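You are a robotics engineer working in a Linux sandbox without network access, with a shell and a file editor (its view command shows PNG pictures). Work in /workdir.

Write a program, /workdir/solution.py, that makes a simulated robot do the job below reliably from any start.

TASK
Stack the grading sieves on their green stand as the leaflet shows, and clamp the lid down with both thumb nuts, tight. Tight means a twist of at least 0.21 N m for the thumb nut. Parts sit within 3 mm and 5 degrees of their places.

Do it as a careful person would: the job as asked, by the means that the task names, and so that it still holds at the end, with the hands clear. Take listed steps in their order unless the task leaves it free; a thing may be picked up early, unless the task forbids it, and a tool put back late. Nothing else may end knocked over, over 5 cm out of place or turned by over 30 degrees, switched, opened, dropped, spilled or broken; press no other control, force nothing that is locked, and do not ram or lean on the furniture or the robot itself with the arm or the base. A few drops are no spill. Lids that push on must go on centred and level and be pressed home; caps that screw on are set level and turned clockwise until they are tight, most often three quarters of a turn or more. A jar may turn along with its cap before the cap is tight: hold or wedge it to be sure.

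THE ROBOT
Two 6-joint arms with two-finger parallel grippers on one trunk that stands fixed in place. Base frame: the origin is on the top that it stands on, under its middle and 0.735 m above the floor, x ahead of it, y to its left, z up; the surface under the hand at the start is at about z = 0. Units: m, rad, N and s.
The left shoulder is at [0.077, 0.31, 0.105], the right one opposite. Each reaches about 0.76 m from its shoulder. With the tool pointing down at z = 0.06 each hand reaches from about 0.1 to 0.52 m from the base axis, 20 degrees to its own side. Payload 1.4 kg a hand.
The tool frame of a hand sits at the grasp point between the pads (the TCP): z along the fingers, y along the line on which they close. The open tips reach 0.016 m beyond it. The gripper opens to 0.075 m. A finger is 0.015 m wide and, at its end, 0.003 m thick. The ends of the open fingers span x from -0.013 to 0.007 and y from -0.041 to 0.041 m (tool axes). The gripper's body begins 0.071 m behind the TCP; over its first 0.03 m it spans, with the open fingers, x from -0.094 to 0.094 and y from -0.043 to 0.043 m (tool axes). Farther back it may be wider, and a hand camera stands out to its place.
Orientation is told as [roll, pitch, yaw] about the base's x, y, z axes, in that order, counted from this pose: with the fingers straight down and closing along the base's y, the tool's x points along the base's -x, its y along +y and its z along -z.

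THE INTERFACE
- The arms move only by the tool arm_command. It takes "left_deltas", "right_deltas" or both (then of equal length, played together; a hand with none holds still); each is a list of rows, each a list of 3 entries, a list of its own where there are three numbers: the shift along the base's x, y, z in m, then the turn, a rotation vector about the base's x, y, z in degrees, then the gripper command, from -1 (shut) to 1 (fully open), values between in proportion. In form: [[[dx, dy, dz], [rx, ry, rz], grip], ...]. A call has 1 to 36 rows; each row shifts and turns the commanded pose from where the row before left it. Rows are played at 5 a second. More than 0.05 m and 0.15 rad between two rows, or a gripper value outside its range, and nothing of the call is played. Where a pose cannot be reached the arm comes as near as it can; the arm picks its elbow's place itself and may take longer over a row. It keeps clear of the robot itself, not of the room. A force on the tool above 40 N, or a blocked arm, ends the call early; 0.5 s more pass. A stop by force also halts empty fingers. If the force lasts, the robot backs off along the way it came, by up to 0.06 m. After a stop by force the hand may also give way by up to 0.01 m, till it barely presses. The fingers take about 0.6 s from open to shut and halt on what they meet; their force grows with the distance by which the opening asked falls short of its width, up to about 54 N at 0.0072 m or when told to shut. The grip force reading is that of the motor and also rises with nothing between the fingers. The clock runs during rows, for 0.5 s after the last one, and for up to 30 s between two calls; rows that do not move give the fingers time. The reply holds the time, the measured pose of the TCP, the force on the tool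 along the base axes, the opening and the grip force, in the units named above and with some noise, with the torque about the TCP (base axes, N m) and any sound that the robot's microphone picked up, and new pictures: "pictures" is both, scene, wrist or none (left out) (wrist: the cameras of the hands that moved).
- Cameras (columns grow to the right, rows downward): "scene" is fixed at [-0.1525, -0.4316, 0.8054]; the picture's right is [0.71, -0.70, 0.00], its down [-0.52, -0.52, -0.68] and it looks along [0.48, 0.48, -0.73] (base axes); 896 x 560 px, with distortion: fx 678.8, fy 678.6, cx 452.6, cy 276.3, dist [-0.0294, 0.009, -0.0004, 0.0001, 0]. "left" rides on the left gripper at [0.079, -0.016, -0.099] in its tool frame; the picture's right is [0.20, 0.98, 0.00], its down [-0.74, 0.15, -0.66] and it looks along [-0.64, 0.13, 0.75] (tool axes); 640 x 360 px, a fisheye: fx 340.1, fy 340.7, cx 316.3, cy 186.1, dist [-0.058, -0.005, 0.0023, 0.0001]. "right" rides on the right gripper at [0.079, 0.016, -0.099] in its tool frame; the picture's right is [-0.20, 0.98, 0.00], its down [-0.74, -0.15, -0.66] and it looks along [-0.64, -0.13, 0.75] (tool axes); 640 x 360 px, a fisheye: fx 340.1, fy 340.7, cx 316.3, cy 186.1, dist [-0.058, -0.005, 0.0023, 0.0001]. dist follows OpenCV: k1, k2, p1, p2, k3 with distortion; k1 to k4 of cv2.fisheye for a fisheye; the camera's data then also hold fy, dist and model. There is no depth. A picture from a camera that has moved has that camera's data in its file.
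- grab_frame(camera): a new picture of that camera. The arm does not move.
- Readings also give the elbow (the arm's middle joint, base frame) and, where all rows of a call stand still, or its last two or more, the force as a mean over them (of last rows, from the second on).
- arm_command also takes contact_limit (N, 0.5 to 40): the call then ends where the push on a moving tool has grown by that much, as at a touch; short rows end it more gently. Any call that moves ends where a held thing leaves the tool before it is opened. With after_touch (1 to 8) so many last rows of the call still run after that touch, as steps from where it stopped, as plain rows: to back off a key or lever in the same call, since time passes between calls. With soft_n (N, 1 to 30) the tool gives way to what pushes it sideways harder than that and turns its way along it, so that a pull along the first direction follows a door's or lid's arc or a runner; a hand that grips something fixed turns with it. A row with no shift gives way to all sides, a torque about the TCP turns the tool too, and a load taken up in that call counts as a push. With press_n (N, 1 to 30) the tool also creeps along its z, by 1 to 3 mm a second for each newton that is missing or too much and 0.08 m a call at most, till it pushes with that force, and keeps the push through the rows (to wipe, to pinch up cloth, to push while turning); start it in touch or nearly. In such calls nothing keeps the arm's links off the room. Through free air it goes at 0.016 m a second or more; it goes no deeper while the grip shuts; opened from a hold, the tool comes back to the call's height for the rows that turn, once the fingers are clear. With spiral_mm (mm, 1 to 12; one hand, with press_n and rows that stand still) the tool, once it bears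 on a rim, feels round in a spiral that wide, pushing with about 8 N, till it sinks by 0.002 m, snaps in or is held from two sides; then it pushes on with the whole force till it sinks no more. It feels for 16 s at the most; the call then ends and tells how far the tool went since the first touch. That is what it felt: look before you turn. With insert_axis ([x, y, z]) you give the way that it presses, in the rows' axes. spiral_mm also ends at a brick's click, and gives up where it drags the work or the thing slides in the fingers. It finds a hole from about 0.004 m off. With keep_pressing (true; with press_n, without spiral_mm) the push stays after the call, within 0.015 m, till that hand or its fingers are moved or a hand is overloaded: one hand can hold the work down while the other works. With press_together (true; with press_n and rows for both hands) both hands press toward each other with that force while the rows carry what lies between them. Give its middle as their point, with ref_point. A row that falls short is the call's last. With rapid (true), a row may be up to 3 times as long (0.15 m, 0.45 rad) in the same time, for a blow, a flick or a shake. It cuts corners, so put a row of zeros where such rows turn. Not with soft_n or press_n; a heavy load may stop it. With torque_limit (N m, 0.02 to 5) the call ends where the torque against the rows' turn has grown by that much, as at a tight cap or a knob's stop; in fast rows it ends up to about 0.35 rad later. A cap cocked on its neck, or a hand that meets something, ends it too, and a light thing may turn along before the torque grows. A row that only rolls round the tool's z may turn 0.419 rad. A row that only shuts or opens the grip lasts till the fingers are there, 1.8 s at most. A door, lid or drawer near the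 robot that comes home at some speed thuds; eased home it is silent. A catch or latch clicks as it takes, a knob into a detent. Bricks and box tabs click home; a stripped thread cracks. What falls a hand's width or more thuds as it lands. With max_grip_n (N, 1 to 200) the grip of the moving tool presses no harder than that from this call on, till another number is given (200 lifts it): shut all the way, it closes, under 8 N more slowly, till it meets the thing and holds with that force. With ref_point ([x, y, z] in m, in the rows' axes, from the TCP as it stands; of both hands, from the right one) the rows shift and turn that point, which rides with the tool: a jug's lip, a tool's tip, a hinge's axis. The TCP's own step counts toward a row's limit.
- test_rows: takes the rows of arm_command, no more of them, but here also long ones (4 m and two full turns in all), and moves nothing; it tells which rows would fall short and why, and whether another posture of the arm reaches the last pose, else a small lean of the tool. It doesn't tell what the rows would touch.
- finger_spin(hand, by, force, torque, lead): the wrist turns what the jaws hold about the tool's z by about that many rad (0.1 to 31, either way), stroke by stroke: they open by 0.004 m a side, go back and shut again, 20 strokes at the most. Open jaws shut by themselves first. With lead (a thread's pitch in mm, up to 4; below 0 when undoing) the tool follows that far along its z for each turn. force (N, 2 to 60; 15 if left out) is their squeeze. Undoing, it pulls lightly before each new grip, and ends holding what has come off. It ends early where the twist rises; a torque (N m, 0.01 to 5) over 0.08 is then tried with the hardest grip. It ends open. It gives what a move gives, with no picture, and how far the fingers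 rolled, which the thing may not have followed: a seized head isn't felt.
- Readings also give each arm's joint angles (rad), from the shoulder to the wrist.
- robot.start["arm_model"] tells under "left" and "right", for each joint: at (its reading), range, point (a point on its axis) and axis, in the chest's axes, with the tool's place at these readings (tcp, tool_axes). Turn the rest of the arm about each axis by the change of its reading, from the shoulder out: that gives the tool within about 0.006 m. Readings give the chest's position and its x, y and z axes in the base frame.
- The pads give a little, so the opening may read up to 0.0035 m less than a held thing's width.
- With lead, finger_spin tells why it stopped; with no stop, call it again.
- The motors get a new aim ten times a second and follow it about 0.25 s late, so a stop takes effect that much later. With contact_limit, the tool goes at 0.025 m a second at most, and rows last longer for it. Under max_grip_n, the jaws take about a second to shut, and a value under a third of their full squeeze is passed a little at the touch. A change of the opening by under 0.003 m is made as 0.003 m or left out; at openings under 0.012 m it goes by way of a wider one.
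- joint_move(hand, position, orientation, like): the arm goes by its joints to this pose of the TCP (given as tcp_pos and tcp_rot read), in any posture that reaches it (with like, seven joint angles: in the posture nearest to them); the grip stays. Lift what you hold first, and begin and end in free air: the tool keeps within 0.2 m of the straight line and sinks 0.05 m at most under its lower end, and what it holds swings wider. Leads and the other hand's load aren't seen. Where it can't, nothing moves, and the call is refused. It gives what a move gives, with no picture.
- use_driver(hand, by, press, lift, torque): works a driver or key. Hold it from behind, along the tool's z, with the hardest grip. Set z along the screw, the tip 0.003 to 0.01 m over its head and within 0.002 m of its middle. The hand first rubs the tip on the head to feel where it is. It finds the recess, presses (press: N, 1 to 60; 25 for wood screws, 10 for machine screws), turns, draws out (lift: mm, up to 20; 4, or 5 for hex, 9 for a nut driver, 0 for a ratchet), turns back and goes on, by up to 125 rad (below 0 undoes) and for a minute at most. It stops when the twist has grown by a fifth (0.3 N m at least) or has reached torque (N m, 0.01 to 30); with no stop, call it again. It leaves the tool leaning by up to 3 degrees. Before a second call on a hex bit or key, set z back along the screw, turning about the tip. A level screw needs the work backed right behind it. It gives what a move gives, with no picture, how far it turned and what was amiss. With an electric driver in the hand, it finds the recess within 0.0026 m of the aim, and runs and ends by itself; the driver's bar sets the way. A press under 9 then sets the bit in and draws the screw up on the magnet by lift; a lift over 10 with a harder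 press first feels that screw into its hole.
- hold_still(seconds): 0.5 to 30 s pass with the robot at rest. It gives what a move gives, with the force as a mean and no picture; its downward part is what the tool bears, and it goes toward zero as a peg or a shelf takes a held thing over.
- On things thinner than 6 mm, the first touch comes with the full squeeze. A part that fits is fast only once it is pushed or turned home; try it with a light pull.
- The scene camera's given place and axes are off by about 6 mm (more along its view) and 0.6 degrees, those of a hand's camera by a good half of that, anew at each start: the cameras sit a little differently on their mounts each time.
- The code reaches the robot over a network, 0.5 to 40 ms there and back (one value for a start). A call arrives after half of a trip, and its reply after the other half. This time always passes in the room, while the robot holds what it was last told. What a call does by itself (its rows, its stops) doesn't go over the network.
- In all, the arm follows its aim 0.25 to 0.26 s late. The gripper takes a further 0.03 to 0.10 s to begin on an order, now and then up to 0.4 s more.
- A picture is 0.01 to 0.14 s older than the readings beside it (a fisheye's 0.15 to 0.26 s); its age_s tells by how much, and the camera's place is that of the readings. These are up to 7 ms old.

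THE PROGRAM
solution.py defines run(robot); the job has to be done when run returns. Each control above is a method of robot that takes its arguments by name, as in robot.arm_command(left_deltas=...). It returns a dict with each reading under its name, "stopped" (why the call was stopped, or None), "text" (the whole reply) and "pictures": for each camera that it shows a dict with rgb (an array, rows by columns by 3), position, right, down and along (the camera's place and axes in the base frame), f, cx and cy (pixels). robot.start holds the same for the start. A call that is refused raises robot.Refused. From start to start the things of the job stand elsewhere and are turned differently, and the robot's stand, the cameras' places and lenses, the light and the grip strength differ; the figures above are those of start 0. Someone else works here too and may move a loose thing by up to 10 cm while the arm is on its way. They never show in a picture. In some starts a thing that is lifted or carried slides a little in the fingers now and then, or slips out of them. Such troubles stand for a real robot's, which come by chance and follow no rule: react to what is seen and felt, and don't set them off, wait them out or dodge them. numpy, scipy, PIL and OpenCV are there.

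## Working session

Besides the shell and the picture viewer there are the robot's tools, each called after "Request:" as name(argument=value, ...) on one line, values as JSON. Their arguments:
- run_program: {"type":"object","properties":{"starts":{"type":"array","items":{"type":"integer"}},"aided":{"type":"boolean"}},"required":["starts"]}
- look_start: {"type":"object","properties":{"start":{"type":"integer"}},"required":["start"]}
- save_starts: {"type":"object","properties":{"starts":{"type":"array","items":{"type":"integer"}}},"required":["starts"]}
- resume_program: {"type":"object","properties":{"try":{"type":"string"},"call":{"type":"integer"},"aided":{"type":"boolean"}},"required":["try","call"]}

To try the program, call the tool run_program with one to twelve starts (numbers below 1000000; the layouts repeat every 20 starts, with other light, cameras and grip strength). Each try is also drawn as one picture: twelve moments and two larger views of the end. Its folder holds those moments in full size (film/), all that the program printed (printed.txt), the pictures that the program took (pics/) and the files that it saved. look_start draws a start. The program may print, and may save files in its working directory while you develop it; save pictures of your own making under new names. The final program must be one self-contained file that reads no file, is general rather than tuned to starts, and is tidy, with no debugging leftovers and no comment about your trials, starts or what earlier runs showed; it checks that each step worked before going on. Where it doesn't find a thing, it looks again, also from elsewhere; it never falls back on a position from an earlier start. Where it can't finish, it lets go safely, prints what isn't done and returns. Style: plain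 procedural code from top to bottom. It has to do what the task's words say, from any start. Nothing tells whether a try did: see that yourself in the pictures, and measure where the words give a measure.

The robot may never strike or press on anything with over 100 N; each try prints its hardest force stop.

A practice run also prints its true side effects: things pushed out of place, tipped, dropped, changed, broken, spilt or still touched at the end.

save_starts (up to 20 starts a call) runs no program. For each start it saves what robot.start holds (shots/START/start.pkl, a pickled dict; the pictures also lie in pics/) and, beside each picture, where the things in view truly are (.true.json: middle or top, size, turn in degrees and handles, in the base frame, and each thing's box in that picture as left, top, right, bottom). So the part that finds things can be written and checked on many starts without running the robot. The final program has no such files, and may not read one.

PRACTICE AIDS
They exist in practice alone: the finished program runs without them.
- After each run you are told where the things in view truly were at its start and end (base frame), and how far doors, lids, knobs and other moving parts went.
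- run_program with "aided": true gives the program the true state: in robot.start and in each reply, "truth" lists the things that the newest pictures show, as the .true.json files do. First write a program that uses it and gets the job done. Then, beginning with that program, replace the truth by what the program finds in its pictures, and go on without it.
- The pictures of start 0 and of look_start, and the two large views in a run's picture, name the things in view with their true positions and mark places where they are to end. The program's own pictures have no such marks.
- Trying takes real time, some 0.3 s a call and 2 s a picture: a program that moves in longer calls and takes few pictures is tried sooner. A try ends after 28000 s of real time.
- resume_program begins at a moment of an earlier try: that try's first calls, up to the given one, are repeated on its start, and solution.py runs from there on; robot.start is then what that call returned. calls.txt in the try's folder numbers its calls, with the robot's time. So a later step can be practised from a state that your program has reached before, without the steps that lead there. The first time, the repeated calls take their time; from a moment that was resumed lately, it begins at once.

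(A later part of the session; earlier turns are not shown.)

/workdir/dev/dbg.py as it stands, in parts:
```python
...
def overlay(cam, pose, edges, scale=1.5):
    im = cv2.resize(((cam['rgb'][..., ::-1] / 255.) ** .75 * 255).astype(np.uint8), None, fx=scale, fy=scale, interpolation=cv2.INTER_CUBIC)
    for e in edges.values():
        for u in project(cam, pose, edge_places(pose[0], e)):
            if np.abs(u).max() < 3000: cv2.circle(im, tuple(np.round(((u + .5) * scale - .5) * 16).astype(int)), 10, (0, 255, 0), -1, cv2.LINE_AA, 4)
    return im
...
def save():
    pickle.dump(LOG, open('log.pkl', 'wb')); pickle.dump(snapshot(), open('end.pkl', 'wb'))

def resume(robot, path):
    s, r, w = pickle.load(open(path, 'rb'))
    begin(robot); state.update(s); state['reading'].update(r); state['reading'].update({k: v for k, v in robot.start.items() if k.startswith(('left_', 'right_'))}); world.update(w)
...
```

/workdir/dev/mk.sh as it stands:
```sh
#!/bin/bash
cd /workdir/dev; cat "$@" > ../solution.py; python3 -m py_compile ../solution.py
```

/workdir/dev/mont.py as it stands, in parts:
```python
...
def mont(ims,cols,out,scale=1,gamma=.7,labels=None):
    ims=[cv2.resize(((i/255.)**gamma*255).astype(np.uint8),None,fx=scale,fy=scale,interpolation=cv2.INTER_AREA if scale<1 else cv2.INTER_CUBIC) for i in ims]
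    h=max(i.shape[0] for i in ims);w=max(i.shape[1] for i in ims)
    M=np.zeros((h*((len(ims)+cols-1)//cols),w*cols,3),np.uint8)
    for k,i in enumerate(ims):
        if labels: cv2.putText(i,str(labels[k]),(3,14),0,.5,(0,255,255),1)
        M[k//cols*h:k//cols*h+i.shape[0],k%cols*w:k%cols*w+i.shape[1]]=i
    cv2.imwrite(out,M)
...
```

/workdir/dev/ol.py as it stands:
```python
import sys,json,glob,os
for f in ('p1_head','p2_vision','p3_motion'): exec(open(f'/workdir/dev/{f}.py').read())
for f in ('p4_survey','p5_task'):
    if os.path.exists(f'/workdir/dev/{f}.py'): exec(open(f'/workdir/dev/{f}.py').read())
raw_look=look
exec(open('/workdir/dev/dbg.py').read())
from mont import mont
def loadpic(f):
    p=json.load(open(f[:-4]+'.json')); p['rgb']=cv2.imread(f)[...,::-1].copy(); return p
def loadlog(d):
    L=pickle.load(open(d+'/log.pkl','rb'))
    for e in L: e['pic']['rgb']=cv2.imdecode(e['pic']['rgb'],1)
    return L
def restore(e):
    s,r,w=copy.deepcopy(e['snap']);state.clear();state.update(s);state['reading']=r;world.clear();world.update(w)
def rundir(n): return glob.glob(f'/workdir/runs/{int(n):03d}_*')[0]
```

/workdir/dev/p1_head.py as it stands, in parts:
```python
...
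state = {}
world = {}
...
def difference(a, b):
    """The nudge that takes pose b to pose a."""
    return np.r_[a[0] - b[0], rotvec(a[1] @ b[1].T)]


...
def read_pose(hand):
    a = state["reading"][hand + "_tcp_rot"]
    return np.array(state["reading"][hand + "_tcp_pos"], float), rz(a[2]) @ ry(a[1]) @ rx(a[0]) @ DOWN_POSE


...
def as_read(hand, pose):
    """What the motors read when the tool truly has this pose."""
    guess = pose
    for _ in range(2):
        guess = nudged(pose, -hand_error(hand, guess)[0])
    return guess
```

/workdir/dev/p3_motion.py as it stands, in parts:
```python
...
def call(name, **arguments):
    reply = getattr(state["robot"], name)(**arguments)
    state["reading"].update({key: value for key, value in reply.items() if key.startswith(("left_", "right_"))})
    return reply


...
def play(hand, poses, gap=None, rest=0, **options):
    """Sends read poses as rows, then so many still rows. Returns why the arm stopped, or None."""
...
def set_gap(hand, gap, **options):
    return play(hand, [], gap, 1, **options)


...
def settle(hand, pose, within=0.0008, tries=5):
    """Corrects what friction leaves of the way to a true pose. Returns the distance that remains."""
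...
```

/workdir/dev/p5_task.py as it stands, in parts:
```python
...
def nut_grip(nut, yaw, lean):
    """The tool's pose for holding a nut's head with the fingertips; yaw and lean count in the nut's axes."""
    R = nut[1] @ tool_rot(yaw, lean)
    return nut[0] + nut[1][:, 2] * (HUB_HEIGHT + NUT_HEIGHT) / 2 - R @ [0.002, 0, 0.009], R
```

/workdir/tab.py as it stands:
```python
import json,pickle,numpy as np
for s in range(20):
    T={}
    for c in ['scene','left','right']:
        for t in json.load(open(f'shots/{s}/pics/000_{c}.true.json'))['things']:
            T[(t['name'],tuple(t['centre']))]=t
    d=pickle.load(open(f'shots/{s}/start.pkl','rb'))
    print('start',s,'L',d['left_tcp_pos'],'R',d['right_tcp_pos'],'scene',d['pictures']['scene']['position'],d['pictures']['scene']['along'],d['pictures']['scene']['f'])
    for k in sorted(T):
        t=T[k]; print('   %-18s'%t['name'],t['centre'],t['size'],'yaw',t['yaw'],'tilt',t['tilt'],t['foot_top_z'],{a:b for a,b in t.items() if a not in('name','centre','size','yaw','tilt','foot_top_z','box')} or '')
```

```bash
cd /workdir; cat runs/015_start0/printed.txt | cut -c1-260
```

```text
 -63.0 [0.179, 0.197] lid 3 stand -90.0 [0.391, 0.096, 0.101] lag [0.2 0.2 0.2] [0. 0. 0.] [-0.3, -0.1, -0.1] [0.0, 0.0, -0.02] 0.0447 0.1
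 -63.0 [0.179, 0.197] lid 3 stand -90.0 [0.391, 0.096, 0.101] lag [ 0.1  1.3 -0.3] [-0.1  0.4  0.9] [-0.1, 0.7, -0.9] [0.0, -0.01, -0.01] 0.0447 0.1
 -63.0 [0.179, 0.197] lid 3 stand -90.0 [0.391, 0.096, 0.101] lag [0.5 1.  0.2] [-0.1  0.1  0.9] [-0.8, 0.0, 0.0] [-0.21, -0.14, -0.07] 0.0283 54.5
12 -64.0 [0.179, 0.197] lid 3 stand -90.0 [0.391, 0.096, 0.101] lag [1.1 0.6 0.6] [-0.1 -0.1  1.6] [0.8, -0.8, 0.9] [-0.01, -0.03, 0.06] 0.0282 54.4
9 -66.0 [0.179, 0.197] lid 3 stand -90.0 [0.391, 0.096, 0.101] lag [1.1 0.5 0.6] [-0.1  0.1  2.1] [0.1, -1.4, 2.1] [-0.26, -0.08, 0.06] 0.0282 54.5
6 -69.0 [0.179, 0.197] lid 3 stand -90.0 [0.391, 0.096, 0.101] lag [0.9 0.5 0.6] [-0.1 -0.1  1.9] [1.6, -0.9, 1.8] [0.02, 0.04, 0.15] 0.0282 54.0
3 -71.0 [0.179, 0.197] lid 3 stand -90.0 [0.391, 0.096, 0.101] lag [1.  0.5 0.6] [-0.2  0.   2.1] [0.3, -0.9, 1.1] [-0.06, -0.01, 0.15] 0.0281 54.5
0 -74.0 [0.179, 0.197] lid 3 stand -90.0 [0.391, 0.096, 0.101] lag [1.  0.4 0.5] [-0.1  0.2  2. ] [-0.2, -1.5, 2.1] [-0.07, 0.05, 0.16] 0.0281 54.5
-3 -77.0 [0.179, 0.197] lid 3 stand -90.0 [0.391, 0.096, 0.101] lag [1.1 0.5 0.1] [-0.3  0.   1.8] [-0.7, -2.0, 1.0] [0.1, 0.0, 0.18] 0.0281 54.3
-6 -79.0 [0.179, 0.197] lid 3 stand -90.0 [0.391, 0.096, 0.101] lag [1.1 0.2 0.1] [-0.2  0.1  2.4] [1.0, -0.7, 2.9] [-0.04, 0.18, 0.2] 0.0281 54.3
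-9 -82.0 [0.179, 0.197] lid 3 stand -90.0 [0.391, 0.096, 0.101] lag [1.1 0.1 0.1] [-0.3 -0.1  2.4] [-0.3, -1.0, 0.9] [-0.22, 0.04, 0.17] 0.0281 53.7
-12 -85.0 [0.179, 0.197] lid 3 stand -90.0 [0.391, 0.096, 0.101] lag [ 0.9 -0.2  0.2] [-0.3 -0.1  1.9] [0.8, -1.6, 1.7] [0.1, 0.13, 0.23] 0.0281 53.9
-15 -87.0 [0.179, 0.197] lid 3 stand -90.0 [0.391, 0.096, 0.101] lag [ 1.  -0.3  0.1] [-0.3  0.1  2.2] [0.5, -1.0, 0.9] [-0.06, 0.02, 0.22] 0.0281 54.5
-18 -90.0 [0.179, 0.197] lid 2 stand -90.0 [0.391, 0.096, 0.101] lag [ 0.9 -0.4  0. ] [-0.4  0.   2.3] [0.7, -0.6, 1.3] [-0.08, 0.06, 0.2] 0.0281 53.8
-21 -93.0 [0.179, 0.197] lid 2 stand -90.0 [0.391, 0.096, 0.101] lag [ 0.7 -0.3 -0.1] [-0.3  0.1  2.3] [-0.2, -1.6, -0.5] [-0.12, 0.0, 0.17] 0.0281 54.4
-24 -96.0 [0.179, 0.197] lid 2 stand -90.0 [0.391, 0.096, 0.101] lag [ 0.8 -0.6 -0.3] [-0.3  0.1  2.6] [-0.5, 0.2, 0.3] [-0.12, -0.06, 0.25] 0.0281 53.6
-27 -99.0 [0.179, 0.197] lid 2 stand -90.0 [0.391, 0.096, 0.101] lag [ 0.7 -0.5 -0.2] [-0.3  0.   2.3] [0.4, -1.3, 0.1] [0.01, 0.07, 0.24] 0.0281 54.3
-30 -102.0 [0.179, 0.197] lid 2 stand -90.0 [0.391, 0.096, 0.101] lag [ 1.1 -0.5 -0.4] [-0.3  0.   2.5] [-0.7, -0.9, -1.3] [-0.11, 0.0, 0.25] 0.0281 53.8
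-33 -105.0 [0.179, 0.197] lid 2 stand -90.0 [0.391, 0.096, 0.101] lag [ 1.1 -0.6 -0.5] [-0.3  0.2  2.5] [-0.7, -0.7, -0.1] [-0.02, 0.02, 0.28] 0.0281 54.4
-36 -107.0 [0.179, 0.197] lid 2 stand -90.0 [0.391, 0.096, 0.101] lag [ 1.1 -0.6 -0.4] [-0.4  0.   2.6] [-0.6, -1.3, 0.2] [-0.05, 0.02, 0.3] 0.0281 53.5
-39 -110.0 [0.179, 0.197] lid 2 stand -90.0 [0.391, 0.096, 0.101] lag [ 1.1 -0.5 -0.5] [-0.4  0.1  2.6] [-1.3, -1.5, -0.5] [0.02, 0.0, 0.31] 0.0282 54.3
-42 -113.0 [0.179, 0.197] lid 2 stand -90.0 [0.391, 0.096, 0.101] lag [ 0.9 -0.7 -0.4] [-0.3  0.3  2.7] [1.4, -1.0, 2.5] [0.02, 0.09, 0.3] 0.0282 53.3
-45 -116.0 [0.179, 0.197] lid 2 stand -90.0 [0.391, 0.096, 0.101] lag [ 1.3 -0.4 -0.7] [-0.4  0.1  2.7] [-1.1, -1.5, 0.3] [-0.06, -0.01, 0.34] 0.0282 54.2
-48 -118.0 [0.179, 0.197] lid 2 stand -90.0 [0.391, 0.096, 0.101] lag [ 1.3 -0.4 -0.9] [-0.3  0.4  2.6] [-1.3, -1.7, 0.4] [0.03, -0.2, 0.43] 0.0282 54.2
-51 -121.0 [0.179, 0.197] lid 2 stand -90.0 [0.391, 0.096, 0.101] lag [ 1.3 -0.4 -1. ] [-0.3  0.4  2.7] [-1.5, -1.9, -0.8] [0.09, -0.04, 0.39] 0.0282 54.2
-54 -124.0 [0.179, 0.197] lid 2 stand -90.0 [0.391, 0.096, 0.101] lag [ 1.1 -0.5 -0.8] [-0.1  0.3  2.9] [-1.1, -1.8, -0.4] [0.0, 0.0, 0.42] 0.0282 53.8
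-57 -127.0 [0.179, 0.197] lid 2 stand -90.0 [0.391, 0.096, 0.101] lag [ 1.1 -0.6 -0.8] [0.1 0.5 2.9] [-0.8, -1.5, 0.8] [0.08, 0.02, 0.41] 0.0282 53.8
-60 -129.0 [0.179, 0.197] lid 2 stand -90.0 [0.391, 0.096, 0.101] lag [ 1.3 -0.8 -0.8] [0.  0.5 2.9] [-1.0, -1.9, -1.0] [0.15, -0.02, 0.43] 0.0283 54.1
-63 -132.0 [0.179, 0.197] lid 2 stand -90.0 [0.391, 0.096, 0.101] lag [ 1.1 -1.  -0.9] [0.1 0.6 2.9] [-2.2, -1.7, 0.0] [0.1, -0.04, 0.37] 0.0283 53.9
```

```bash
cd /workdir/dev; tail -1 ../runs/015_start0/calls.txt; cat > e9.py <<'EOF'

def run(robot):
    resume(robot, '/workdir/runs/015_start0/end.pkl')
    try:
        h = 'left'; name = 'nut1'; k = 1; lean = 33
        def grip(yaw): return nut_grip(world['things'][name], yaw, lean)
        def arc(a, b): return [as_read(h, grip(y)) for y in np.linspace(a, b, int(abs(a - b) / 7.5) + 2)[1:]]
        def tr(tag=''):
            r = state['reading']; d = difference(read_pose(h), state['aim'][h])
            T = call('grab_frame', camera='scene')['truth']
            t = [t for t in T if 'nut' in t['name'] and t['centre'][2] > .1][0]
            l = [t for t in T if 'lid' in t['name']][0]; s = [t for t in T if 'stand' in t['name']][0]
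            print(tag, t['yaw'], t['foot_top_z'], 'lid', l['tilt'], 'stand', s['yaw'], s['centre'], 'lag', np.round(d[:3] * 1e3, 1), np.round(np.degrees(d[3:]), 1), r[h + '_contact_force'], r[h + '_wrist_torque'], r[h + '_opening'], r[h + '_finger_force'])
        for i in range(3):
            set_gap(h, .045); tr()
            play(h, arc(-55, 15)); settle(h, grip(15)); tr()
            set_gap(h, 0, max_grip_n=200); tr()
            for y in range(5, -66, -10):
                play(h, arc(y + 10, y), rest=2); tr(y)
    except Exception: traceback.print_exc(file=__import__('sys').stdout)
    save()
EOF
./mk.sh p1_head.py p2_vision.py p3_motion.py p5_task.py dbg.py e9.py
```

```text
615 701.5 s grab_frame
```

Request:
resume_program(try="015_start0", call=615, aided=true)

```text
start 0: the program ran to its end; ended at 753 s after 71 calls; force stops 0; side effects: sieve nut1 is still touched; picture: runs/016_start0/film.png
truly, at the start (base frame, m): catch pan middle [0.281, -0.074, 0.03], turned -90.0 degrees; fine sieve middle [0.303, 0.426, 0.03], turned 32.0 degrees; medium sieve middle [0.337, -0.286, 0.03], turned 20.0 degrees; coarse sieve middle [0.281, 0.266, 0.03], turned -90.0 degrees; clamp lid middle [0.441, -0.109, 0.03], turned -78.0 degrees; thumb nut middle [0.488, 0.386, 0.018], turned 18.0 degrees; thumb nut middle [0.389, 0.248, 0.018], turned -149.0 degrees; sieve work board middle [0.351, 0.096, 0.005], turned -90.0 degrees; sieve stand middle [0.391, 0.096, 0.101], turned -90.0 degrees; sieve leaflet middle [0.626, 0.029, 0.133], turned -89.0 degrees
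truly, at the end (base frame, m): catch pan middle [0.391, 0.095, 0.048], turned -104.0 degrees; fine sieve middle [0.391, 0.095, 0.082], turned -59.0 degrees; medium sieve middle [0.391, 0.095, 0.116], turned 41.0 degrees; coarse sieve middle [0.391, 0.096, 0.151], turned -152.0 degrees; clamp lid middle [0.39, 0.096, 0.184], turned -90.0 degrees; thumb nut middle [0.488, 0.386, 0.018], turned 18.0 degrees; thumb nut middle [0.392, 0.166, 0.188], turned -156.0 degrees; sieve stand middle [0.391, 0.096, 0.101], turned -90.0 degrees; sieve work board middle [0.351, 0.096, 0.005], turned -90.0 degrees; sieve leaflet middle [0.626, 0.029, 0.133], turned -89.0 degrees
0.6 -0.3  2.1] [2.5, -0.6, 0.1] [-0.21, 0.0, 0.14] 0.0283 53.8
-25 -153.0 [0.179, 0.197] lid 2 stand -90.0 [0.391, 0.096, 0.101] lag [ 2.  -0.8 -0.5] [-0.8 -0.   3.8] [0.4, -2.3, 0.6] [-0.04, 0.17, 0.49] 0.0283 53.7
-35 -153.0 [0.179, 0.197] lid 2 stand -90.0 [0.391, 0.096, 0.101] lag [ 4.4 -2.3 -0.6] [-0.8 -0.1  3.3] [-0.9, -0.9, 0.4] [-0.15, 0.0, 0.38] 0.0289 54.4
-45 -153.0 [0.179, 0.197] lid 2 stand -90.0 [0.391, 0.096, 0.101] lag [ 1.8 -0.9 -0.8] [-0.7 -0.1  2.3] [0.5, -1.4, 0.9] [-0.02, -0.03, 0.25] 0.0285 53.8
-55 -154.0 [0.179, 0.197] lid 2 stand -90.0 [0.391, 0.096, 0.101] lag [ 0.7  0.  -1. ] [-0.3  0.6  3.3] [-1.9, -2.4, 0.2] [0.08, -0.13, 0.47] 0.0283 54.3
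-65 -154.0 [0.179, 0.197] lid 2 stand -90.0 [0.391, 0.096, 0.101] lag [-0.8  1.5 -0.9] [-0.1  0.9  3.7] [-1.7, -1.2, 0.2] [0.11, 0.05, 0.49] 0.0289 54.4
 -154.0 [0.179, 0.197] lid 2 stand -90.0 [0.391, 0.096, 0.101] lag [ 0.5  2.2 -0.8] [ 0.7 -0.3  1.6] [-1.5, 0.5, -1.0] [0.02, 0.01, 0.05] 0.0449 0.0
 -154.0 [0.179, 0.197] lid 2 stand -90.0 [0.391, 0.096, 0.101] lag [-0.4  2.3 -0.3] [0.1 0.4 0.8] [0.5, 1.5, 0.5] [-0.03, -0.01, 0.01] 0.0449 0.0
 -154.0 [0.179, 0.197] lid 2 stand -90.0 [0.391, 0.096, 0.101] lag [ 0.1  1.1 -0.2] [-0.2  0.4  0.8] [-1.7, 1.1, -0.2] [-0.27, -0.16, -0.06] 0.0283 54.0
5 -154.0 [0.179, 0.197] lid 2 stand -90.0 [0.391, 0.096, 0.101] lag [ 1.6  0.5 -0. ] [-0.6 -0.2  3.5] [0.7, -1.7, 1.4] [0.09, 0.12, 0.5] 0.0282 53.7
-5 -154.0 [0.179, 0.197] lid 2 stand -90.0 [0.391, 0.096, 0.101] lag [ 3.7 -0.3  0.2] [-0.8 -0.5  3.9] [1.2, -1.2, 0.9] [-0.08, 0.06, 0.43] 0.0289 54.0
-15 -155.0 [0.179, 0.197] lid 2 stand -90.0 [0.391, 0.096, 0.101] lag [ 3.4 -0.9  0. ] [-0.7 -0.5  2.4] [0.6, -0.8, 1.0] [-0.19, 0.03, 0.18] 0.0286 53.8
-25 -155.0 [0.179, 0.197] lid 2 stand -90.0 [0.391, 0.096, 0.101] lag [ 2.4 -0.7 -0.3] [-0.7 -0.   3.4] [1.8, -2.8, 1.0] [0.17, 0.08, 0.52] 0.0282 54.2
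-35 -155.0 [0.179, 0.197] lid 2 stand -90.0 [0.391, 0.096, 0.101] lag [ 4.2 -2.3 -0.2] [-1.  -0.5  3.7] [-1.3, -1.9, 0.6] [-0.07, -0.04, 0.52] 0.0289 54.0
-45 -155.0 [0.179, 0.197] lid 2 stand -90.0 [0.391, 0.096, 0.101] lag [ 1.7 -1.2 -0.8] [-1.  -0.3  2. ] [-0.8, -0.4, -0.5] [-0.12, 0.02, 0.21] 0.0286 53.6
-55 -155.0 [0.179, 0.197] lid 2 stand -90.0 [0.391, 0.096, 0.101] lag [ 0.6  0.5 -1. ] [-0.3  0.4  3. ] [1.3, -2.7, 1.6] [0.15, -0.16, 0.44] 0.0282 54.0
-65 -156.0 [0.179, 0.197] lid 2 stand -90.0 [0.391, 0.096, 0.101] lag [-0.9  1.5 -1.1] [-0.2  0.8  3.4] [-1.2, -1.0, -0.7] [0.05, 0.1, 0.47] 0.0289 53.8
```

```bash
cd /workdir; cat runs/016_start0/printed.txt | cut -c1-260
```

```text
 -132.0 [0.179, 0.197] lid 2 stand -90.0 [0.391, 0.096, 0.101] lag [ 1.8 -0.4 -0.8] [ 0.5 -0.3  1.4] [-0.4, -1.0, 0.0] [0.02, -0.05, 0.06] 0.0452 0.1
 -132.0 [0.179, 0.197] lid 2 stand -90.0 [0.391, 0.096, 0.101] lag [ 0.7  2.4 -0.2] [0.1 0.4 1. ] [0.6, 0.1, -0.3] [0.0, -0.01, 0.0] 0.0452 0.1
 -132.0 [0.179, 0.197] lid 2 stand -90.0 [0.391, 0.096, 0.101] lag [ 0.8  1.4 -0.1] [-0.1  0.4  0.8] [0.0, 1.7, 0.3] [-0.19, -0.12, -0.05] 0.0289 54.0
5 -132.0 [0.179, 0.197] lid 2 stand -90.0 [0.391, 0.096, 0.101] lag [2.7 0.4 0.2] [-0.3 -0.1  2.3] [1.3, -0.7, 0.2] [-0.05, -0.03, 0.11] 0.0283 54.4
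-5 -134.0 [0.179, 0.197] lid 2 stand -90.0 [0.391, 0.096, 0.101] lag [ 3.1 -0.  -0. ] [-0.8 -0.3  3.7] [0.6, -2.8, 0.9] [0.05, 0.19, 0.51] 0.0283 54.5
-15 -142.0 [0.179, 0.197] lid 2 stand -90.0 [0.391, 0.096, 0.101] lag [ 3.1 -0.5 -0.1] [-1.  -0.1  4.2] [2.1, -2.1, 1.3] [0.06, 0.19, 0.6] 0.0283 54.0
-25 -150.0 [0.179, 0.197] lid 2 stand -90.0 [0.391, 0.096, 0.101] lag [ 3.2 -1.1 -0.2] [-1.2  0.2  4.6] [1.0, -3.0, 1.4] [0.1, 0.12, 0.72] 0.0285 54.5
-35 -151.0 [0.179, 0.197] lid 2 stand -90.0 [0.391, 0.096, 0.101] lag [ 0.7 -0.3 -0.6] [-0.7  0.3  3.2] [-1.3, -2.0, -0.5] [0.09, -0.04, 0.47] 0.0289 53.7
-45 -151.0 [0.179, 0.197] lid 2 stand -90.0 [0.391, 0.096, 0.101] lag [-0.7  1.  -1.3] [-0.1  0.4  2. ] [-2.4, -0.8, 0.5] [-0.02, -0.09, 0.14] 0.0283 54.3
-55 -152.0 [0.179, 0.197] lid 2 stand -90.0 [0.391, 0.096, 0.101] lag [ 0.3  0.7 -1.3] [-0.4  0.8  3.9] [-3.3, -2.2, -0.3] [0.1, -0.2, 0.61] 0.0285 53.8
-65 -152.0 [0.179, 0.197] lid 2 stand -90.0 [0.391, 0.096, 0.101] lag [-1.5  2.  -1.2] [0.1 0.9 3.3] [-2.5, -1.6, 0.2] [0.06, 0.01, 0.41] 0.029 54.0
 -152.0 [0.179, 0.197] lid 2 stand -90.0 [0.391, 0.096, 0.101] lag [-0.5  1.5 -0.7] [0.1 0.1 1.4] [0.4, -0.8, 0.2] [-0.02, 0.03, 0.03] 0.045 0.0
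 -152.0 [0.179, 0.197] lid 2 stand -90.0 [0.391, 0.096, 0.101] lag [-0.5  1.3 -0.9] [0.2 0.  0.7] [0.1, 1.1, -0.6] [0.0, -0.01, 0.03] 0.045 0.0
 -152.0 [0.179, 0.197] lid 2 stand -90.0 [0.391, 0.096, 0.101] lag [-0.3  1.  -0.9] [0.2 0.  0.8] [0.5, 1.3, 0.3] [-0.27, -0.14, -0.04] 0.0282 53.6
5 -152.0 [0.179, 0.197] lid 2 stand -90.0 [0.391, 0.096, 0.101] lag [2.5 0.7 0.1] [-0.7 -0.6  3.8] [2.3, -3.2, 2.5] [0.28, 0.2, 0.59] 0.0283 54.1
-5 -153.0 [0.179, 0.197] lid 2 stand -90.0 [0.391, 0.096, 0.101] lag [ 5.  -0.2 -0.3] [-0.7 -0.8  3.5] [0.9, -2.0, 1.1] [0.02, 0.02, 0.4] 0.0289 53.5
-15 -153.0 [0.179, 0.197] lid 2 stand -90.0 [0.391, 0.096, 0.101] lag [ 2.9 -0.7 -0.4] [-0.6 -0.3  2.1] [2.5, -0.6, 0.1] [-0.21, 0.0, 0.14] 0.0283 53.8
-25 -153.0 [0.179, 0.197] lid 2 stand -90.0 [0.391, 0.096, 0.101] lag [ 2.  -0.8 -0.5] [-0.8 -0.   3.8] [0.4, -2.3, 0.6] [-0.04, 0.17, 0.49] 0.0283 53.7
-35 -153.0 [0.179, 0.197] lid 2 stand -90.0 [0.391, 0.096, 0.101] lag [ 4.4 -2.3 -0.6] [-0.8 -0.1  3.3] [-0.9, -0.9, 0.4] [-0.15, 0.0, 0.38] 0.0289 54.4
-45 -153.0 [0.179, 0.197] lid 2 stand -90.0 [0.391, 0.096, 0.101] lag [ 1.8 -0.9 -0.8] [-0.7 -0.1  2.3] [0.5, -1.4, 0.9] [-0.02, -0.03, 0.25] 0.0285 53.8
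-55 -154.0 [0.179, 0.197] lid 2 stand -90.0 [0.391, 0.096, 0.101] lag [ 0.7  0.  -1. ] [-0.3  0.6  3.3] [-1.9, -2.4, 0.2] [0.08, -0.13, 0.47] 0.0283 54.3
-65 -154.0 [0.179, 0.197] lid 2 stand -90.0 [0.391, 0.096, 0.101] lag [-0.8  1.5 -0.9] [-0.1  0.9  3.7] [-1.7, -1.2, 0.2] [0.11, 0.05, 0.49] 0.0289 54.4
 -154.0 [0.179, 0.197] lid 2 stand -90.0 [0.391, 0.096, 0.101] lag [ 0.5  2.2 -0.8] [ 0.7 -0.3  1.6] [-1.5, 0.5, -1.0] [0.02, 0.01, 0.05] 0.0449 0.0
 -154.0 [0.179, 0.197] lid 2 stand -90.0 [0.391, 0.096, 0.101] lag [-0.4  2.3 -0.3] [0.1 0.4 0.8] [0.5, 1.5, 0.5] [-0.03, -0.01, 0.01] 0.0449 0.0
 -154.0 [0.179, 0.197] lid 2 stand -90.0 [0.391, 0.096, 0.101] lag [ 0.1  1.1 -0.2] [-0.2  0.4  0.8] [-1.7, 1.1, -0.2] [-0.27, -0.16, -0.06] 0.0283 54.0
5 -154.0 [0.179, 0.197] lid 2 stand -90.0 [0.391, 0.096, 0.101] lag [ 1.6  0.5 -0. ] [-0.6 -0.2  3.5] [0.7, -1.7, 1.4] [0.09, 0.12, 0.5] 0.0282 53.7
-5 -154.0 [0.179, 0.197] lid 2 stand -90.0 [0.391, 0.096, 0.101] lag [ 3.7 -0.3  0.2] [-0.8 -0.5  3.9] [1.2, -1.2, 0.9] [-0.08, 0.06, 0.43] 0.0289 54.0
-15 -155.0 [0.179, 0.197] lid 2 stand -90.0 [0.391, 0.096, 0.101] lag [ 3.4 -0.9  0. ] [-0.7 -0.5  2.4] [0.6, -0.8, 1.0] [-0.19, 0.03, 0.18] 0.0286 53.8
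-25 -155.0 [0.179, 0.197] lid 2 stand -90.0 [0.391, 0.096, 0.101] lag [ 2.4 -0.7 -0.3] [-0.7 -0.   3.4] [1.8, -2.8, 1.0] [0.17, 0.08, 0.52] 0.0282 54.2
-35 -155.0 [0.179, 0.197] lid 2 stand -90.0 [0.391, 0.096, 0.101] lag [ 4.2 -2.3 -0.2] [-1.  -0.5  3.7] [-1.3, -1.9, 0.6] [-0.07, -0.04, 0.52] 0.0289 54.0
-45 -155.0 [0.179, 0.197] lid 2 stand -90.0 [0.391, 0.096, 0.101] lag [ 1.7 -1.2 -0.8] [-1.  -0.3  2. ] [-0.8, -0.4, -0.5] [-0.12, 0.02, 0.21] 0.0286 53.6
-55 -155.0 [0.179, 0.197] lid 2 stand -90.0 [0.391, 0.096, 0.101] lag [ 0.6  0.5 -1. ] [-0.3  0.4  3. ] [1.3, -2.7, 1.6] [0.15, -0.16, 0.44] 0.0282 54.0
-65 -156.0 [0.179, 0.197] lid 2 stand -90.0 [0.391, 0.096, 0.101] lag [-0.9  1.5 -1.1] [-0.2  0.8  3.4] [-1.2, -1.0, -0.7] [0.05, 0.1, 0.47] 0.0289 53.8
```

```bash
cd /workdir/dev; cat bundle.py t10.py replay.py t9.py mont.py; cd ..; python3 tab.py | cut -c1-250 | head -100
```

```text
exec(open('/workdir/dev/ol.py').read())
G=globals()
def getp(n):
    if '[' in n: return G[n[:-3]][int(n[-2])]
    return G[n]
def setp(n,v):
    if '[' in n:
        t=list(G[n[:-3]]); t[int(n[-2])]=v; G[n[:-3]]=tuple(t)
    else: G[n]=v
def bundle(entries,names,prep,rounds=3,sd=.001,draw=None):
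    """prep(e) restores world and returns free dict"""
    n=len(names); S={}
    for r in range(rounds):
        p0=np.array([getp(k) for k in names]); AA=np.zeros((n,n)); bb=np.zeros(n); ims=[]; tot={}
        for i,e in enumerate(entries):
            free=prep(e); hand=e['hand']; cam=camera(e['pic']); mount=state['mount'][hand]
            things=dict(world['things']); things.update({k:e['poses'][k] for k in free})
            known=[k for k in things if k in free or k in world.get('sure',world['stack'])]
            m=6+6*len(free)
            def model(x):
                for k,v in zip(names,p0+(x[m:] if len(x)>m else 0)): setp(k,v)
                eye=compose(nudged(e['tool'],x),mount); poses={k:things[k] for k in known}
                for j,k in enumerate(free): poses[k]=nudged_thing(k,poses[k],x[6+6*j:12+6*j])
                return eye,{'board':board_edges(eye[0],world['board']),**stand_edges(eye[0],world['stand']),**{k:thing_edges(eye[0],k,p) for k,p in poses.items()}}
            sp=np.r_[[.003]*3,[.015]*3,*[np.maximum(s,1e-5) for s in free.values()]]
            mask=finger_mask(cam,mount,opening(hand)); solids=[solid_of(k,p) for k,p in things.items()]
            if i not in S: S[i]=fit_edges(cam,model,np.zeros(m),np.diag(sp**2),mask,solids)['x']
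            f=fit_edges(cam,model,np.zeros(m+n),np.diag(np.r_[sp,[3e-4]*n]**2),mask,solids,start=np.r_[S[i],np.zeros(n)],spread=np.eye(m+n)*1e-12)
            S[i]=f['x'][:m]; A,b=f['A'],f['b']+f['A']@f['x']
            share=sum(a*c for a,c in f['seen'].values())/max(1,sum(a for a,c in f['seen'].values()))
            if r==rounds-1:
                print(i,hand[0],round(share,2),' '.join(f'{k}:{a}/{c:.2f}' for k,(a,c) in f['seen'].items() if a),*[(k,np.round(nudged_thing(k,things[k],f['x'][6+6*j:12+6*j])[0]*1e3,1)) for j,k in enumerate(free)])
                if draw: cv2.imwrite(f'/workdir/pics/b{i:02d}.jpg',overlay(cam,*model(np.r_[S[i],np.zeros(n)]),2))
            if share<.55: continue
            g=A[m:,:m]@np.linalg.inv(A[:m,:m]+np.diag(1/sp**2))
            AA+=A[m:,m:]-g@A[:m,m:]; bb+=b[m:]-g@b[:m]
        C=np.linalg.inv(AA+np.eye(n)/sd**2); d=C@bb
        for k,v in zip(names,p0+d): setp(k,v)
        print('round',r,{k:round(float(v)*1e3,2) for k,v in zip(names,p0+d)})
    print('sd',np.round(np.sqrt(np.diag(C))*1e3,2))
exec(open('/workdir/dev/bundle.py').read())
L=loadlog(rundir(7))
FIN={'pan':(.392,.096),'fine':(.393,.096),'medium':(.393,.096),'coarse':(.393,.097)}
START={'pan':(.281,-.074),'fine':(.303,.426),'medium':(.337,-.286),'coarse':(.281,.266)}
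SDX=SDY=BDX=BDY=0.
_se,_be=stand_edges,board_edges
def stand_edges(eye,pose): return _se(eye,shifted(pose,np.array([SDX,SDY,0])))
def board_edges(eye,pose): return _be(eye,shifted(pose,np.array([BDX,BDY,0])))
def prep(e):
    restore(e); free={}
    for k in ORDER:
        if k in world['stack']: world['things'][k]=(np.r_[FIN[k],.027+.034*ORDER.index(k)],np.eye(3))
        elif k in world['things']: world['things'][k]=(np.r_[START[k],.009],np.eye(3))
        if k in world['things']: world['sure'].add(k)
    h=state['held'][e['hand']]
    if h: free[h[0]]=[.003,.003,.003,.04,.04,0]
    return free
PLATE_ROUND=.002; BEAD=.0018; MOUTH_RADIUS=.0472; SEAT_TOP=.0333; SEAT_OUTER=.0535; SEAT_INNER=.0473; PLATE_HALF=(.0615,.089); PLATE_TOP=.0265
bundle(L,['SDX','SDY','BDX','BDY','BOARD_HALF[0]','BOARD_HALF[1]','PLATE_HALF[0]','PLATE_HALF[1]','PLATE_LOW','PLATE_TOP','SEAT_INNER','SEAT_OUTER','SEAT_TOP','ROD_OFFSET','ROD_RADIUS','RIM_RADIUS','SIEVE_HEIGHT','SHOULDER','BAND_LOW','BAND_HIGH','BEAD_LOW','MOUTH_RADIUS'],prep,6,draw=True)
exec(open('/workdir/dev/ol.py').read())
os.chdir('/workdir/pics')
L=loadlog(rundir(sys.argv[1]))
idx=list(map(int,sys.argv[2:])) or range(len(L))
for i in idx:
    e=L[i]; restore(e); state.setdefault('offset',{})
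    if int(sys.argv[1])==7:
        for n,k in enumerate(world['stack']): world['things'][k]=(np.array([.3925,.096,.027+.034*n]),np.eye(3))
    LOG[:]=[0]*i; t=time.time()
    look(e['hand'],e['free'],e['pic'],**e.get('kw',{}))
exec(open('/workdir/dev/ol.py').read())
class Rb: pass
def load(s):
    r=Rb(); r.start=pickle.load(open(f'/workdir/shots/{s}/start.pkl','rb')); begin(r)
    T={}
    for c in ['scene','left','right']:
        for t in json.load(open(f'/workdir/shots/{s}/pics/000_{c}.true.json'))['things']: T[(t['name'],tuple(t['centre']))]=t
    world['leaflet']=(np.array([.475,.05,0]),np.eye(3))
    world_from_truth(list(T.values())); return r
def wall_grip(foot, yaw, lean, side):
    R = tool_rot(yaw, lean)
    return foot + UP * (SIEVE_HEIGHT - 0.004) - side * WALL_RADIUS * R[:, 1], R
if __name__=='__main__':
  for s in map(int,sys.argv[1:]):
    load(s); print('start',s,world['stand'][0])
    for n,name in enumerate(ORDER):
        seat=at_height(world['stand'][0],PLATE_TOP+n*SIEVE_PITCH)
        for hand in SIDE:
            out=[]
            for lean in (0,10,20,30,40):
                for side in (1,-1):
                    res=[]
                    for foot,up,gap in ((world['things'][name][0],.045,.04),(seat,.03,.02)):
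                        best=(-1,0,0,0)
                        for yaw in range(-180,180,10):
                            g=wall_grip(foot,yaw,lean,side); P=[g,shifted(g,UP*up)]
                            jr=min(joint_room(joints_for(hand,p)) for p in P)
                            if jr<0.03: continue
                            c=clearance(hand,P,gap,None,(name,'arm','plate','ground')+tuple(world['stack'])).min()
                            sc=min(c/.025,jr/.25)
                            if sc>best[0]: best=(sc,yaw,round(c*1e3),round(jr,2))
                        res.append(best)
                    out.append((round(min(res[0][0],res[1][0]),2),lean,side,res[0][1:],res[1][1:]))
            out.sort(reverse=True)
            print('  ',name,hand,[tuple(float(v) if np.isscalar(v) else tuple(map(float,v)) for v in o) for o in out[:2]])
        world['things'][name]=(seat,np.eye(3)); world['stack'].append(name)
import sys,cv2,numpy as np,glob
def mont(ims,cols,out,scale=1,gamma=.7,labels=None):
    ims=[cv2.resize(((i/255.)**gamma*255).astype(np.uint8),None,fx=scale,fy=scale,interpolation=cv2.INTER_AREA if scale<1 else cv2.INTER_CUBIC) for i in ims]
    h=max(i.shape[0] for i in ims);w=max(i.shape[1] for i in ims)
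    M=np.zeros((h*((len(ims)+cols-1)//cols),w*cols,3),np.uint8)
    for k,i in enumerate(ims):
        if labels: cv2.putText(i,str(labels[k]),(3,14),0,.5,(0,255,255),1)
        M[k//cols*h:k//cols*h+i.shape[0],k%cols*w:k%cols*w+i.shape[1]]=i
    cv2.imwrite(out,M)
if __name__=='__main__':
    f=sys.argv[3:]
    mont([cv2.imread(x) for x in f],int(sys.argv[1]),'/workdir/pics/m.png',float(sys.argv[2]),labels=[x.split('/')[-1][:-4] for x in f])
start 0 L [0.2736, 0.4595, 0.1103] R [0.3987, -0.2965, 0.1254] scene [-0.1525 -0.4316  0.8054] [ 0.4778  0.4826 -0.734 ] 678.8
   catch pan          [0.281, -0.074, 0.03] [0.101, 0.101, 0.042] yaw -90.0 tilt 0 [0.009, 0.051] 
   clamp lid          [0.441, -0.109, 0.03] [0.166, 0.101, 0.041] yaw -78.0 tilt 0 [0.009, 0.05] 
   coarse sieve       [0.281, 0.266, 0.03] [0.101, 0.101, 0.042] yaw -90.0 tilt 0 [0.009, 0.051] 
   fine sieve         [0.303, 0.426, 0.03] [0.101, 0.101, 0.042] yaw 32.0 tilt 0 [0.009, 0.051] 
   medium sieve       [0.337, -0.286, 0.03] [0.101, 0.101, 0.042] yaw 20.0 tilt 0 [0.009, 0.051] 
   sieve leaflet      [0.626, 0.029, 0.133] [0.42, 0.193, 0.265] yaw -89.0 tilt 0 [0.0, 0.265] 
   sieve stand        [0.391, 0.096, 0.101] [0.18, 0.125, 0.184] yaw -90.0 tilt 0 [0.009, 0.194] 
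   sieve work board   [0.351, 0.096, 0.005] [0.8, 0.3, 0.009] yaw -90.0 tilt 0 [0.0, 0.009] 
   thumb nut          [0.389, 0.248, 0.018] [0.03, 0.03, 0.018] yaw -149.0 tilt 0 [0.009, 0.027] 
   thumb nut          [0.488, 0.386, 0.018] [0.03, 0.03, 0.018] yaw 18.0 tilt 0 [0.009, 0.027] 
start 1 L [0.3966, 0.2967, 0.1095] R [0.398, -0.2965, 0.118] scene [-0.2355 -0.3281  0.8319] [ 0.5265  0.3701 -0.7654] 647.8
   catch pan          [0.231, -0.024, 0.03] [0.101, 0.101, 0.042] yaw -90.0 tilt 0 [0.009, 0.051] 
   clamp lid          [0.391, -0.059, 0.03] [0.166, 0.101, 0.041] yaw -78.0 tilt 0 [0.009, 0.05] 
   coarse sieve       [0.231, 0.316, 0.03] [0.101, 0.101, 0.042] yaw -90.0 tilt 0 [0.009, 0.051] 
   fine sieve         [0.251, 0.475, 0.03] [0.101, 0.101, 0.042] yaw 134.0 tilt 0 [0.009, 0.051] 
   medium sieve       [0.219, -0.218, 0.03] [0.101, 0.101, 0.042] yaw 130.0 tilt 0 [0.009, 0.051] 
   sieve leaflet      [0.571, 0.015, 0.133] [0.42, 0.193, 0.265] yaw -90.0 tilt 0 [0.0, 0.265] 
   sieve stand        [0.341, 0.146, 0.101] [0.18, 0.125, 0.184] yaw -90.0 tilt 0 [0.009, 0.194] 
   sieve work board   [0.301, 0.146, 0.005] [0.8, 0.3, 0.009] yaw -90.0 tilt 0 [0.0, 0.009] 
   thumb nut          [0.236, 0.17, 0.018] [0.03, 0.03, 0.018] yaw -46.0 tilt 0 [0.009, 0.027] 
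   thumb nut          [0.459, 0.309, 0.014] [0.03, 0.03, 0.018] yaw 84.0 tilt 52 [-0.006, 0.033] 
start 2 L [0.3972, 0.2963, 0.1103] R [0.3976, -0.297, 0.1178] scene [-0.72   -0.895   1.1089] [ 0.6235  0.5198 -0.584 ] 732.5
   catch pan          [0.231, -0.124, 0.03] [0.101, 0.101, 0.042] yaw -90.0 tilt 0 [0.009, 0.051] 
   clamp lid          [0.391, -0.159, 0.03] [0.166, 0.101, 0.041] yaw -78.0 tilt 0 [0.009, 0.05] 
   coarse sieve       [0.231, 0.216, 0.03] [0.101, 0.101, 0.042] yaw -90.0 tilt 0 [0.009, 0.051] 
   fine sieve         [0.348, 0.376, 0.03] [0.101, 0.101, 0.042] yaw -95.0 tilt 0 [0.009, 0.051] 
   medium sieve       [0.24, -0.263, 0.03] [0.101, 0.101, 0.042] yaw 142.0 tilt 0 [0.009, 0.051] 
   sieve leaflet      [0.571, -0.107, 0.133] [0.42, 0.193, 0.265] yaw -89.0 tilt 0 [0.0, 0.265] 
   sieve stand        [0.341, 0.046, 0.101] [0.18, 0.125, 0.184] yaw -90.0 tilt 0 [0.009, 0.194] 
   sieve work board   [0.301, 0.046, 0.005] [0.8, 0.3, 0.009] yaw -90.0 tilt 0 [0.0, 0.009] 
   thumb nut          [0.23, 0.132, 0.018] [0.03, 0.03, 0.018] yaw -145.0 tilt 0 [0.009, 0.027] 
   thumb nut          [0.491, 0.232, 0.009] [0.03, 0.03, 0.018] yaw -175.0 tilt 0 [0.0, 0.018] 
start 3 L [0.2137, 0.5153, 0.1336] R [0.3978, -0.2964, 0.1183] scene [-0.035  -0.4315  0.9166] [ 0.3063  0.5496 -0.7773] 690.5
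   catch pan          [0.231, 0.026, 0.03] [0.101, 0.101, 0.042] yaw -90.0 tilt 0 [0.009, 0.051] 
   clamp lid          [0.36, -0.058, 0.03] [0.166, 0.101, 0.041] yaw 89.0 tilt 0 [0.009, 0.05] 
   coarse sieve       [0.231, 0.366, 0.03] [0.101, 0.101, 0.042] yaw -90.0 tilt 0 [0.009, 0.051] 
   fine sieve         [0.381, 0.522, 0.03] [0.101, 0.101, 0.042] yaw 115.0 tilt 0 [0.009, 0.051] 
   medium sieve       [0.241, -0.105, 0.03] [0.101, 0.101, 0.042] yaw 95.0 tilt 0 [0.009, 0.051] 
   sieve stand        [0.341, 0.196, 0.101] [0.18, 0.125, 0.184] yaw -90.0 tilt 0 [0.009, 0.194] 
   sieve work board   [0.301, 0.196, 0.005] [0.8, 0.3, 0.009] yaw -90.0 tilt 0 [0.0, 0.009] 
   thumb nut          [0.239, 0.485, 0.018] [0.03, 0.03, 0.018] yaw -177.0 tilt 0 [0.009, 0.027] 
   thumb nut          [0.425, 0.365, 0.018] [0.03, 0.03, 0.018] yaw 148.0 tilt 0 [0.009, 0.027] 
start 4 L [0.2263, 0.5068, 0.1268] R [0.3977, -0.2961, 0.1166] scene [0.0333 0.0256 1.1248] [ 0.1917 -0.0059 -0.9814] 732.5
   catch pan          [0.231, 0.026, 0.03] [0.101, 0.101, 0.042] yaw -90.0 tilt 0 [0.009, 0.051] 
   clamp lid          [0.391, -0.009, 0.03] [0.166, 0.101, 0.041] yaw -78.0 tilt 0 [0.009, 0.05] 
   coarse sieve       [0.231, 0.366, 0.03] [0.101, 0.101, 0.042] yaw -90.0 tilt 0 [0.009, 0.051] 
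   fine sieve         [0.324, 0.563, 0.03] [0.101, 0.101, 0.042] yaw 55.0 tilt 0 [0.009, 0.051] 
   medium sieve       [0.257, -0.203, 0.03] [0.101, 0.101, 0.042] yaw 117.0 tilt 0 [0.009, 0.051] 
   sieve leaflet      [0.57, 0.048, 0.133] [0.42, 0.193, 0.265] yaw -90.0 tilt 0 [0.0, 0.265] 
   sieve stand        [0.341, 0.196, 0.101] [0.18, 0.125, 0.184] yaw -90.0 tilt 0 [0.009, 0.194] 
   sieve work board   [0.301, 0.196, 0.005] [0.8, 0.3, 0.009] yaw -90.0 tilt 0 [0.0, 0.009] 
   thumb nut          [0.384, 0.324, 0.018] [0.03, 0.03, 0.018] yaw -34.0 tilt 0 [0.009, 0.027] 
   thumb nut          [0.439, 0.486, 0.018] [0.03, 0.03, 0.018] yaw 94.0 tilt 0 [0.009, 0.027] 
start 5 L [0.3985, 0.2963, 0.1107] R [0.3948, -0.2969, 0.1206] scene [-0.2823 -0.3756  0.8143] [ 0.5634  0.4214 -0.7106] 711.5
   catch pan          [0.231, -0.024, 0.03] [0.101, 0.101, 0.042] yaw -90.0 tilt 0 [0.009, 0.051] 
   clamp lid          [0.391, -0.059, 0.03] [0.166, 0.101, 0.041] yaw -78.0 tilt 0 [0.009, 0.05] 
   coarse sieve       [0.231, 0.316, 0.03] [0.101, 0.101, 0.042] yaw -90.0 tilt 0 [0.009, 0.051] 
   fine sieve         [0.387, 0.463, 0.03] [0.101, 0.101, 0.042] yaw -170.0 tilt 0 [0.009, 0.051] 
   medium sieve       [0.21, -0.208, 0.03] [0.101, 0.101, 0.042] yaw 111.0 tilt 0 [0.009, 0.051] 
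   sieve leaflet      [0.574, 0.03, 0.133] [0.42, 0.193, 0.265] yaw -91.0 tilt 0 [0.0, 0.265] 
   sieve stand        [0.341, 0.146, 0.101] [0.18, 0.125, 0.184] yaw -90.0 tilt 0 [0.009, 0.194] 
   sieve work board   [0.301, 0.146, 0.005] [0.8, 0.3, 0.009] yaw -90.0 tilt 0 [0.0, 0.009] 
   thumb nut          [0.342, 0.347, 0.018] [0.03, 0.03, 0.018] yaw -168.0 tilt 0 [0.009, 0.027] 
   thumb nut          [0.435, 0.198, 0.018] [0.03, 0.03, 0.018] yaw 103.0 tilt 0 [0.009, 0.027] 
start 6 L [0.2726, 0.4637, 0.1079] R [0.3974, -0.2965, 0.1171] scene [0.0202 0.2251 1.0218] [ 0.3128 -0.2455 -0.9175] 732.5
   catch pan          [0.287, -0.092, 0.03] [0.101, 0.101, 0.042] yaw 74.0 tilt 0 [0.009, 0.051] 
   clamp lid          [0.441, -0.109, 0.03] [0.166, 0.101, 0.041] yaw -78.0 tilt 0 [0.009, 0.05] 
   coarse sieve       [0.324, 0.253, 0.03] [0.101, 0.101, 0.042] yaw -89.0 tilt 0 [0.009, 0.051] 
   fine sieve         [0.341, 0.42, 0.03] [0.101, 0.101, 0.042] yaw 40.0 tilt 0 [0.009, 0.051] 
   medium sieve       [0.287, -0.261, 0.03] [0.101, 0.101, 0.042] yaw 64.0 tilt 0 [0.009, 0.051] 
   sieve leaflet      [0.625, -0.032, 0.133] [0.42, 0.193, 0.265] yaw -91.0 tilt 0 [0.0, 0.265] 
   sieve stand        [0.391, 0.096, 0.101] [0.18, 0.125, 0.184] yaw -90.0 tilt 0 [0.009, 0.194] 
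   sieve work board   [0.351, 0.096, 0.005] [0.8, 0.3, 0.009] yaw -90.0 tilt 0 [0.0, 0.009] 
   thumb nut          [0.453, 0.373, 0.018] [0.03, 0.03, 0.018] yaw 72.0 tilt 0 [0.009, 0.027] 
   thumb nut          [0.556, 0.266, 0.009] [0.03, 0.03, 0.018] yaw 62.0 tilt 0 [0.0, 0.018] 
start 7 L [0.3978, 0.2967, 0.1102] R [0.3977, -0.2963, 0.1184] scene [ 0.051  -0.1751  1.0287] [ 0.2626  0.143  -0.9543] 517.8
   catch pan          [0.305, -0.083, 0.03] [0.101, 0.101, 0.042] yaw 88.0 tilt 0 [0.009, 0.051] 
   clamp lid          [0.441, -0.109, 0.03] [0.166, 0.101, 0.041] yaw -78.0 tilt 0 [0.009, 0.05] 
   coarse sieve       [0.317, 0.292, 0.03] [0.101, 0.101, 0.042] yaw -65.0 tilt 0 [0.009, 0.051] 
   fine sieve         [0.382, 0.432, 0.03] [0.101, 0.101, 0.042] yaw 178.0 tilt 0 [0.009, 0.051] 
   medium sieve       [0.262, -0.253, 0.03] [0.101, 0.101, 0.042] yaw 156.0 tilt 0 [0.009, 0.051] 
   sieve leaflet      [0.621, -0.008, 0.133] [0.42, 0.193, 0.265] yaw -89.0 tilt 0 [0.0, 0.265] 
   sieve stand        [0.391, 0.096, 0.101] [0.18, 0.125, 0.184] yaw -90.0 tilt 0 [0.009, 0.194] 
   sieve work board   [0.351, 0.096, 0.005] [0.8, 0.3, 0.009] yaw -90.0 tilt 0 [0.0, 0.009] 
   thumb nut          [0.294, 0.121, 0.018] [0.03, 0.03, 0.018] yaw -29.0 tilt 0 [0.009, 0.027] 
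   thumb nut          [0.509, 0.239, 0.013] [0.03, 0.03, 0.018] yaw 118.0 tilt 52 [-0.009, 0.036] 
start 8 L [0.2569, 0.4797, 0.0957] R [0.3976, -0.2966, 0.1239] scene [-0.221  -0.3501  0.8549] [ 0.5099  0.4319 -0.744 ] 654.1
   catch pan          [0.236, -0.057, 0.03] [0.101, 0.101, 0.042] yaw -76.0 tilt 0 [0.009, 0.051] 
   clamp lid          [0.391, -0.059, 0.03] [0.166, 0.101, 0.041] yaw -78.0 tilt 0 [0.009, 0.05] 
   coarse sieve       [0.231, 0.316, 0.03] [0.101, 0.101, 0.042] yaw -90.0 tilt 0 [0.009, 0.051] 
   fine sieve         [0.338, 0.513, 0.03] [0.101, 0.101, 0.042] yaw -154.0 tilt 0 [0.009, 0.051] 
   medium sieve       [0.298, -0.253, 0.03] [0.101, 0.101, 0.042] yaw 52.0 tilt 0 [0.009, 0.051] 
   sieve leaflet      [0.569, 0.046, 0.133] [0.42, 0.193, 0.265] yaw -89.0 tilt 0 [0.0, 0.265] 
   sieve stand        [0.341, 0.146, 0.101] [0.18, 0.125, 0.184] yaw -90.0 tilt 0 [0.009, 0.194] 
   sieve work board   [0.301, 0.146, 0.005] [0.8, 0.3, 0.009] yaw -90.0 tilt 0 [0.0, 0.009] 
   thumb nut          [0.429, 0.375, 0.018] [0.03, 0.03, 0.018] yaw -8.0 tilt 0 [0.009, 0.027] 
   thumb nut          [0.495, 0.291, 0.009] [0.03, 0.03, 0.018] yaw -93.0 tilt 0 [0.0, 0.018] 
start 9 L [0.396, 0.297, 0.1104] R [0.3967, -0.2969, 0.1185] scene [-0.1871 -0.6121  0.648 ] [ 0.5153  0.6231 -0.5884] 659.0
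   catch pan          [0.245, -0.137, 0.03] [0.101, 0.101, 0.042] yaw 170.0 tilt 0 [0.009, 0.051] 
```

```bash
cd /workdir; python3 - <<'EOF'
import sys; sys.path.insert(0,'dev')
from ol import *
L=loadlog(rundir(8))
print(len(L))
ims=[]
for i in (0,2,3,5):
    e=L[i]; restore(e); f=raw_look(e['hand'],e['free'],e['pic'])
    im=overlay(f['cam'],*f['model'](f['x']),scale=2)
    ims.append(im[:480,140:1140])
mont(ims,2,'/workdir/pics/m.png',1,gamma=1)
EOF
```

```text
9
```

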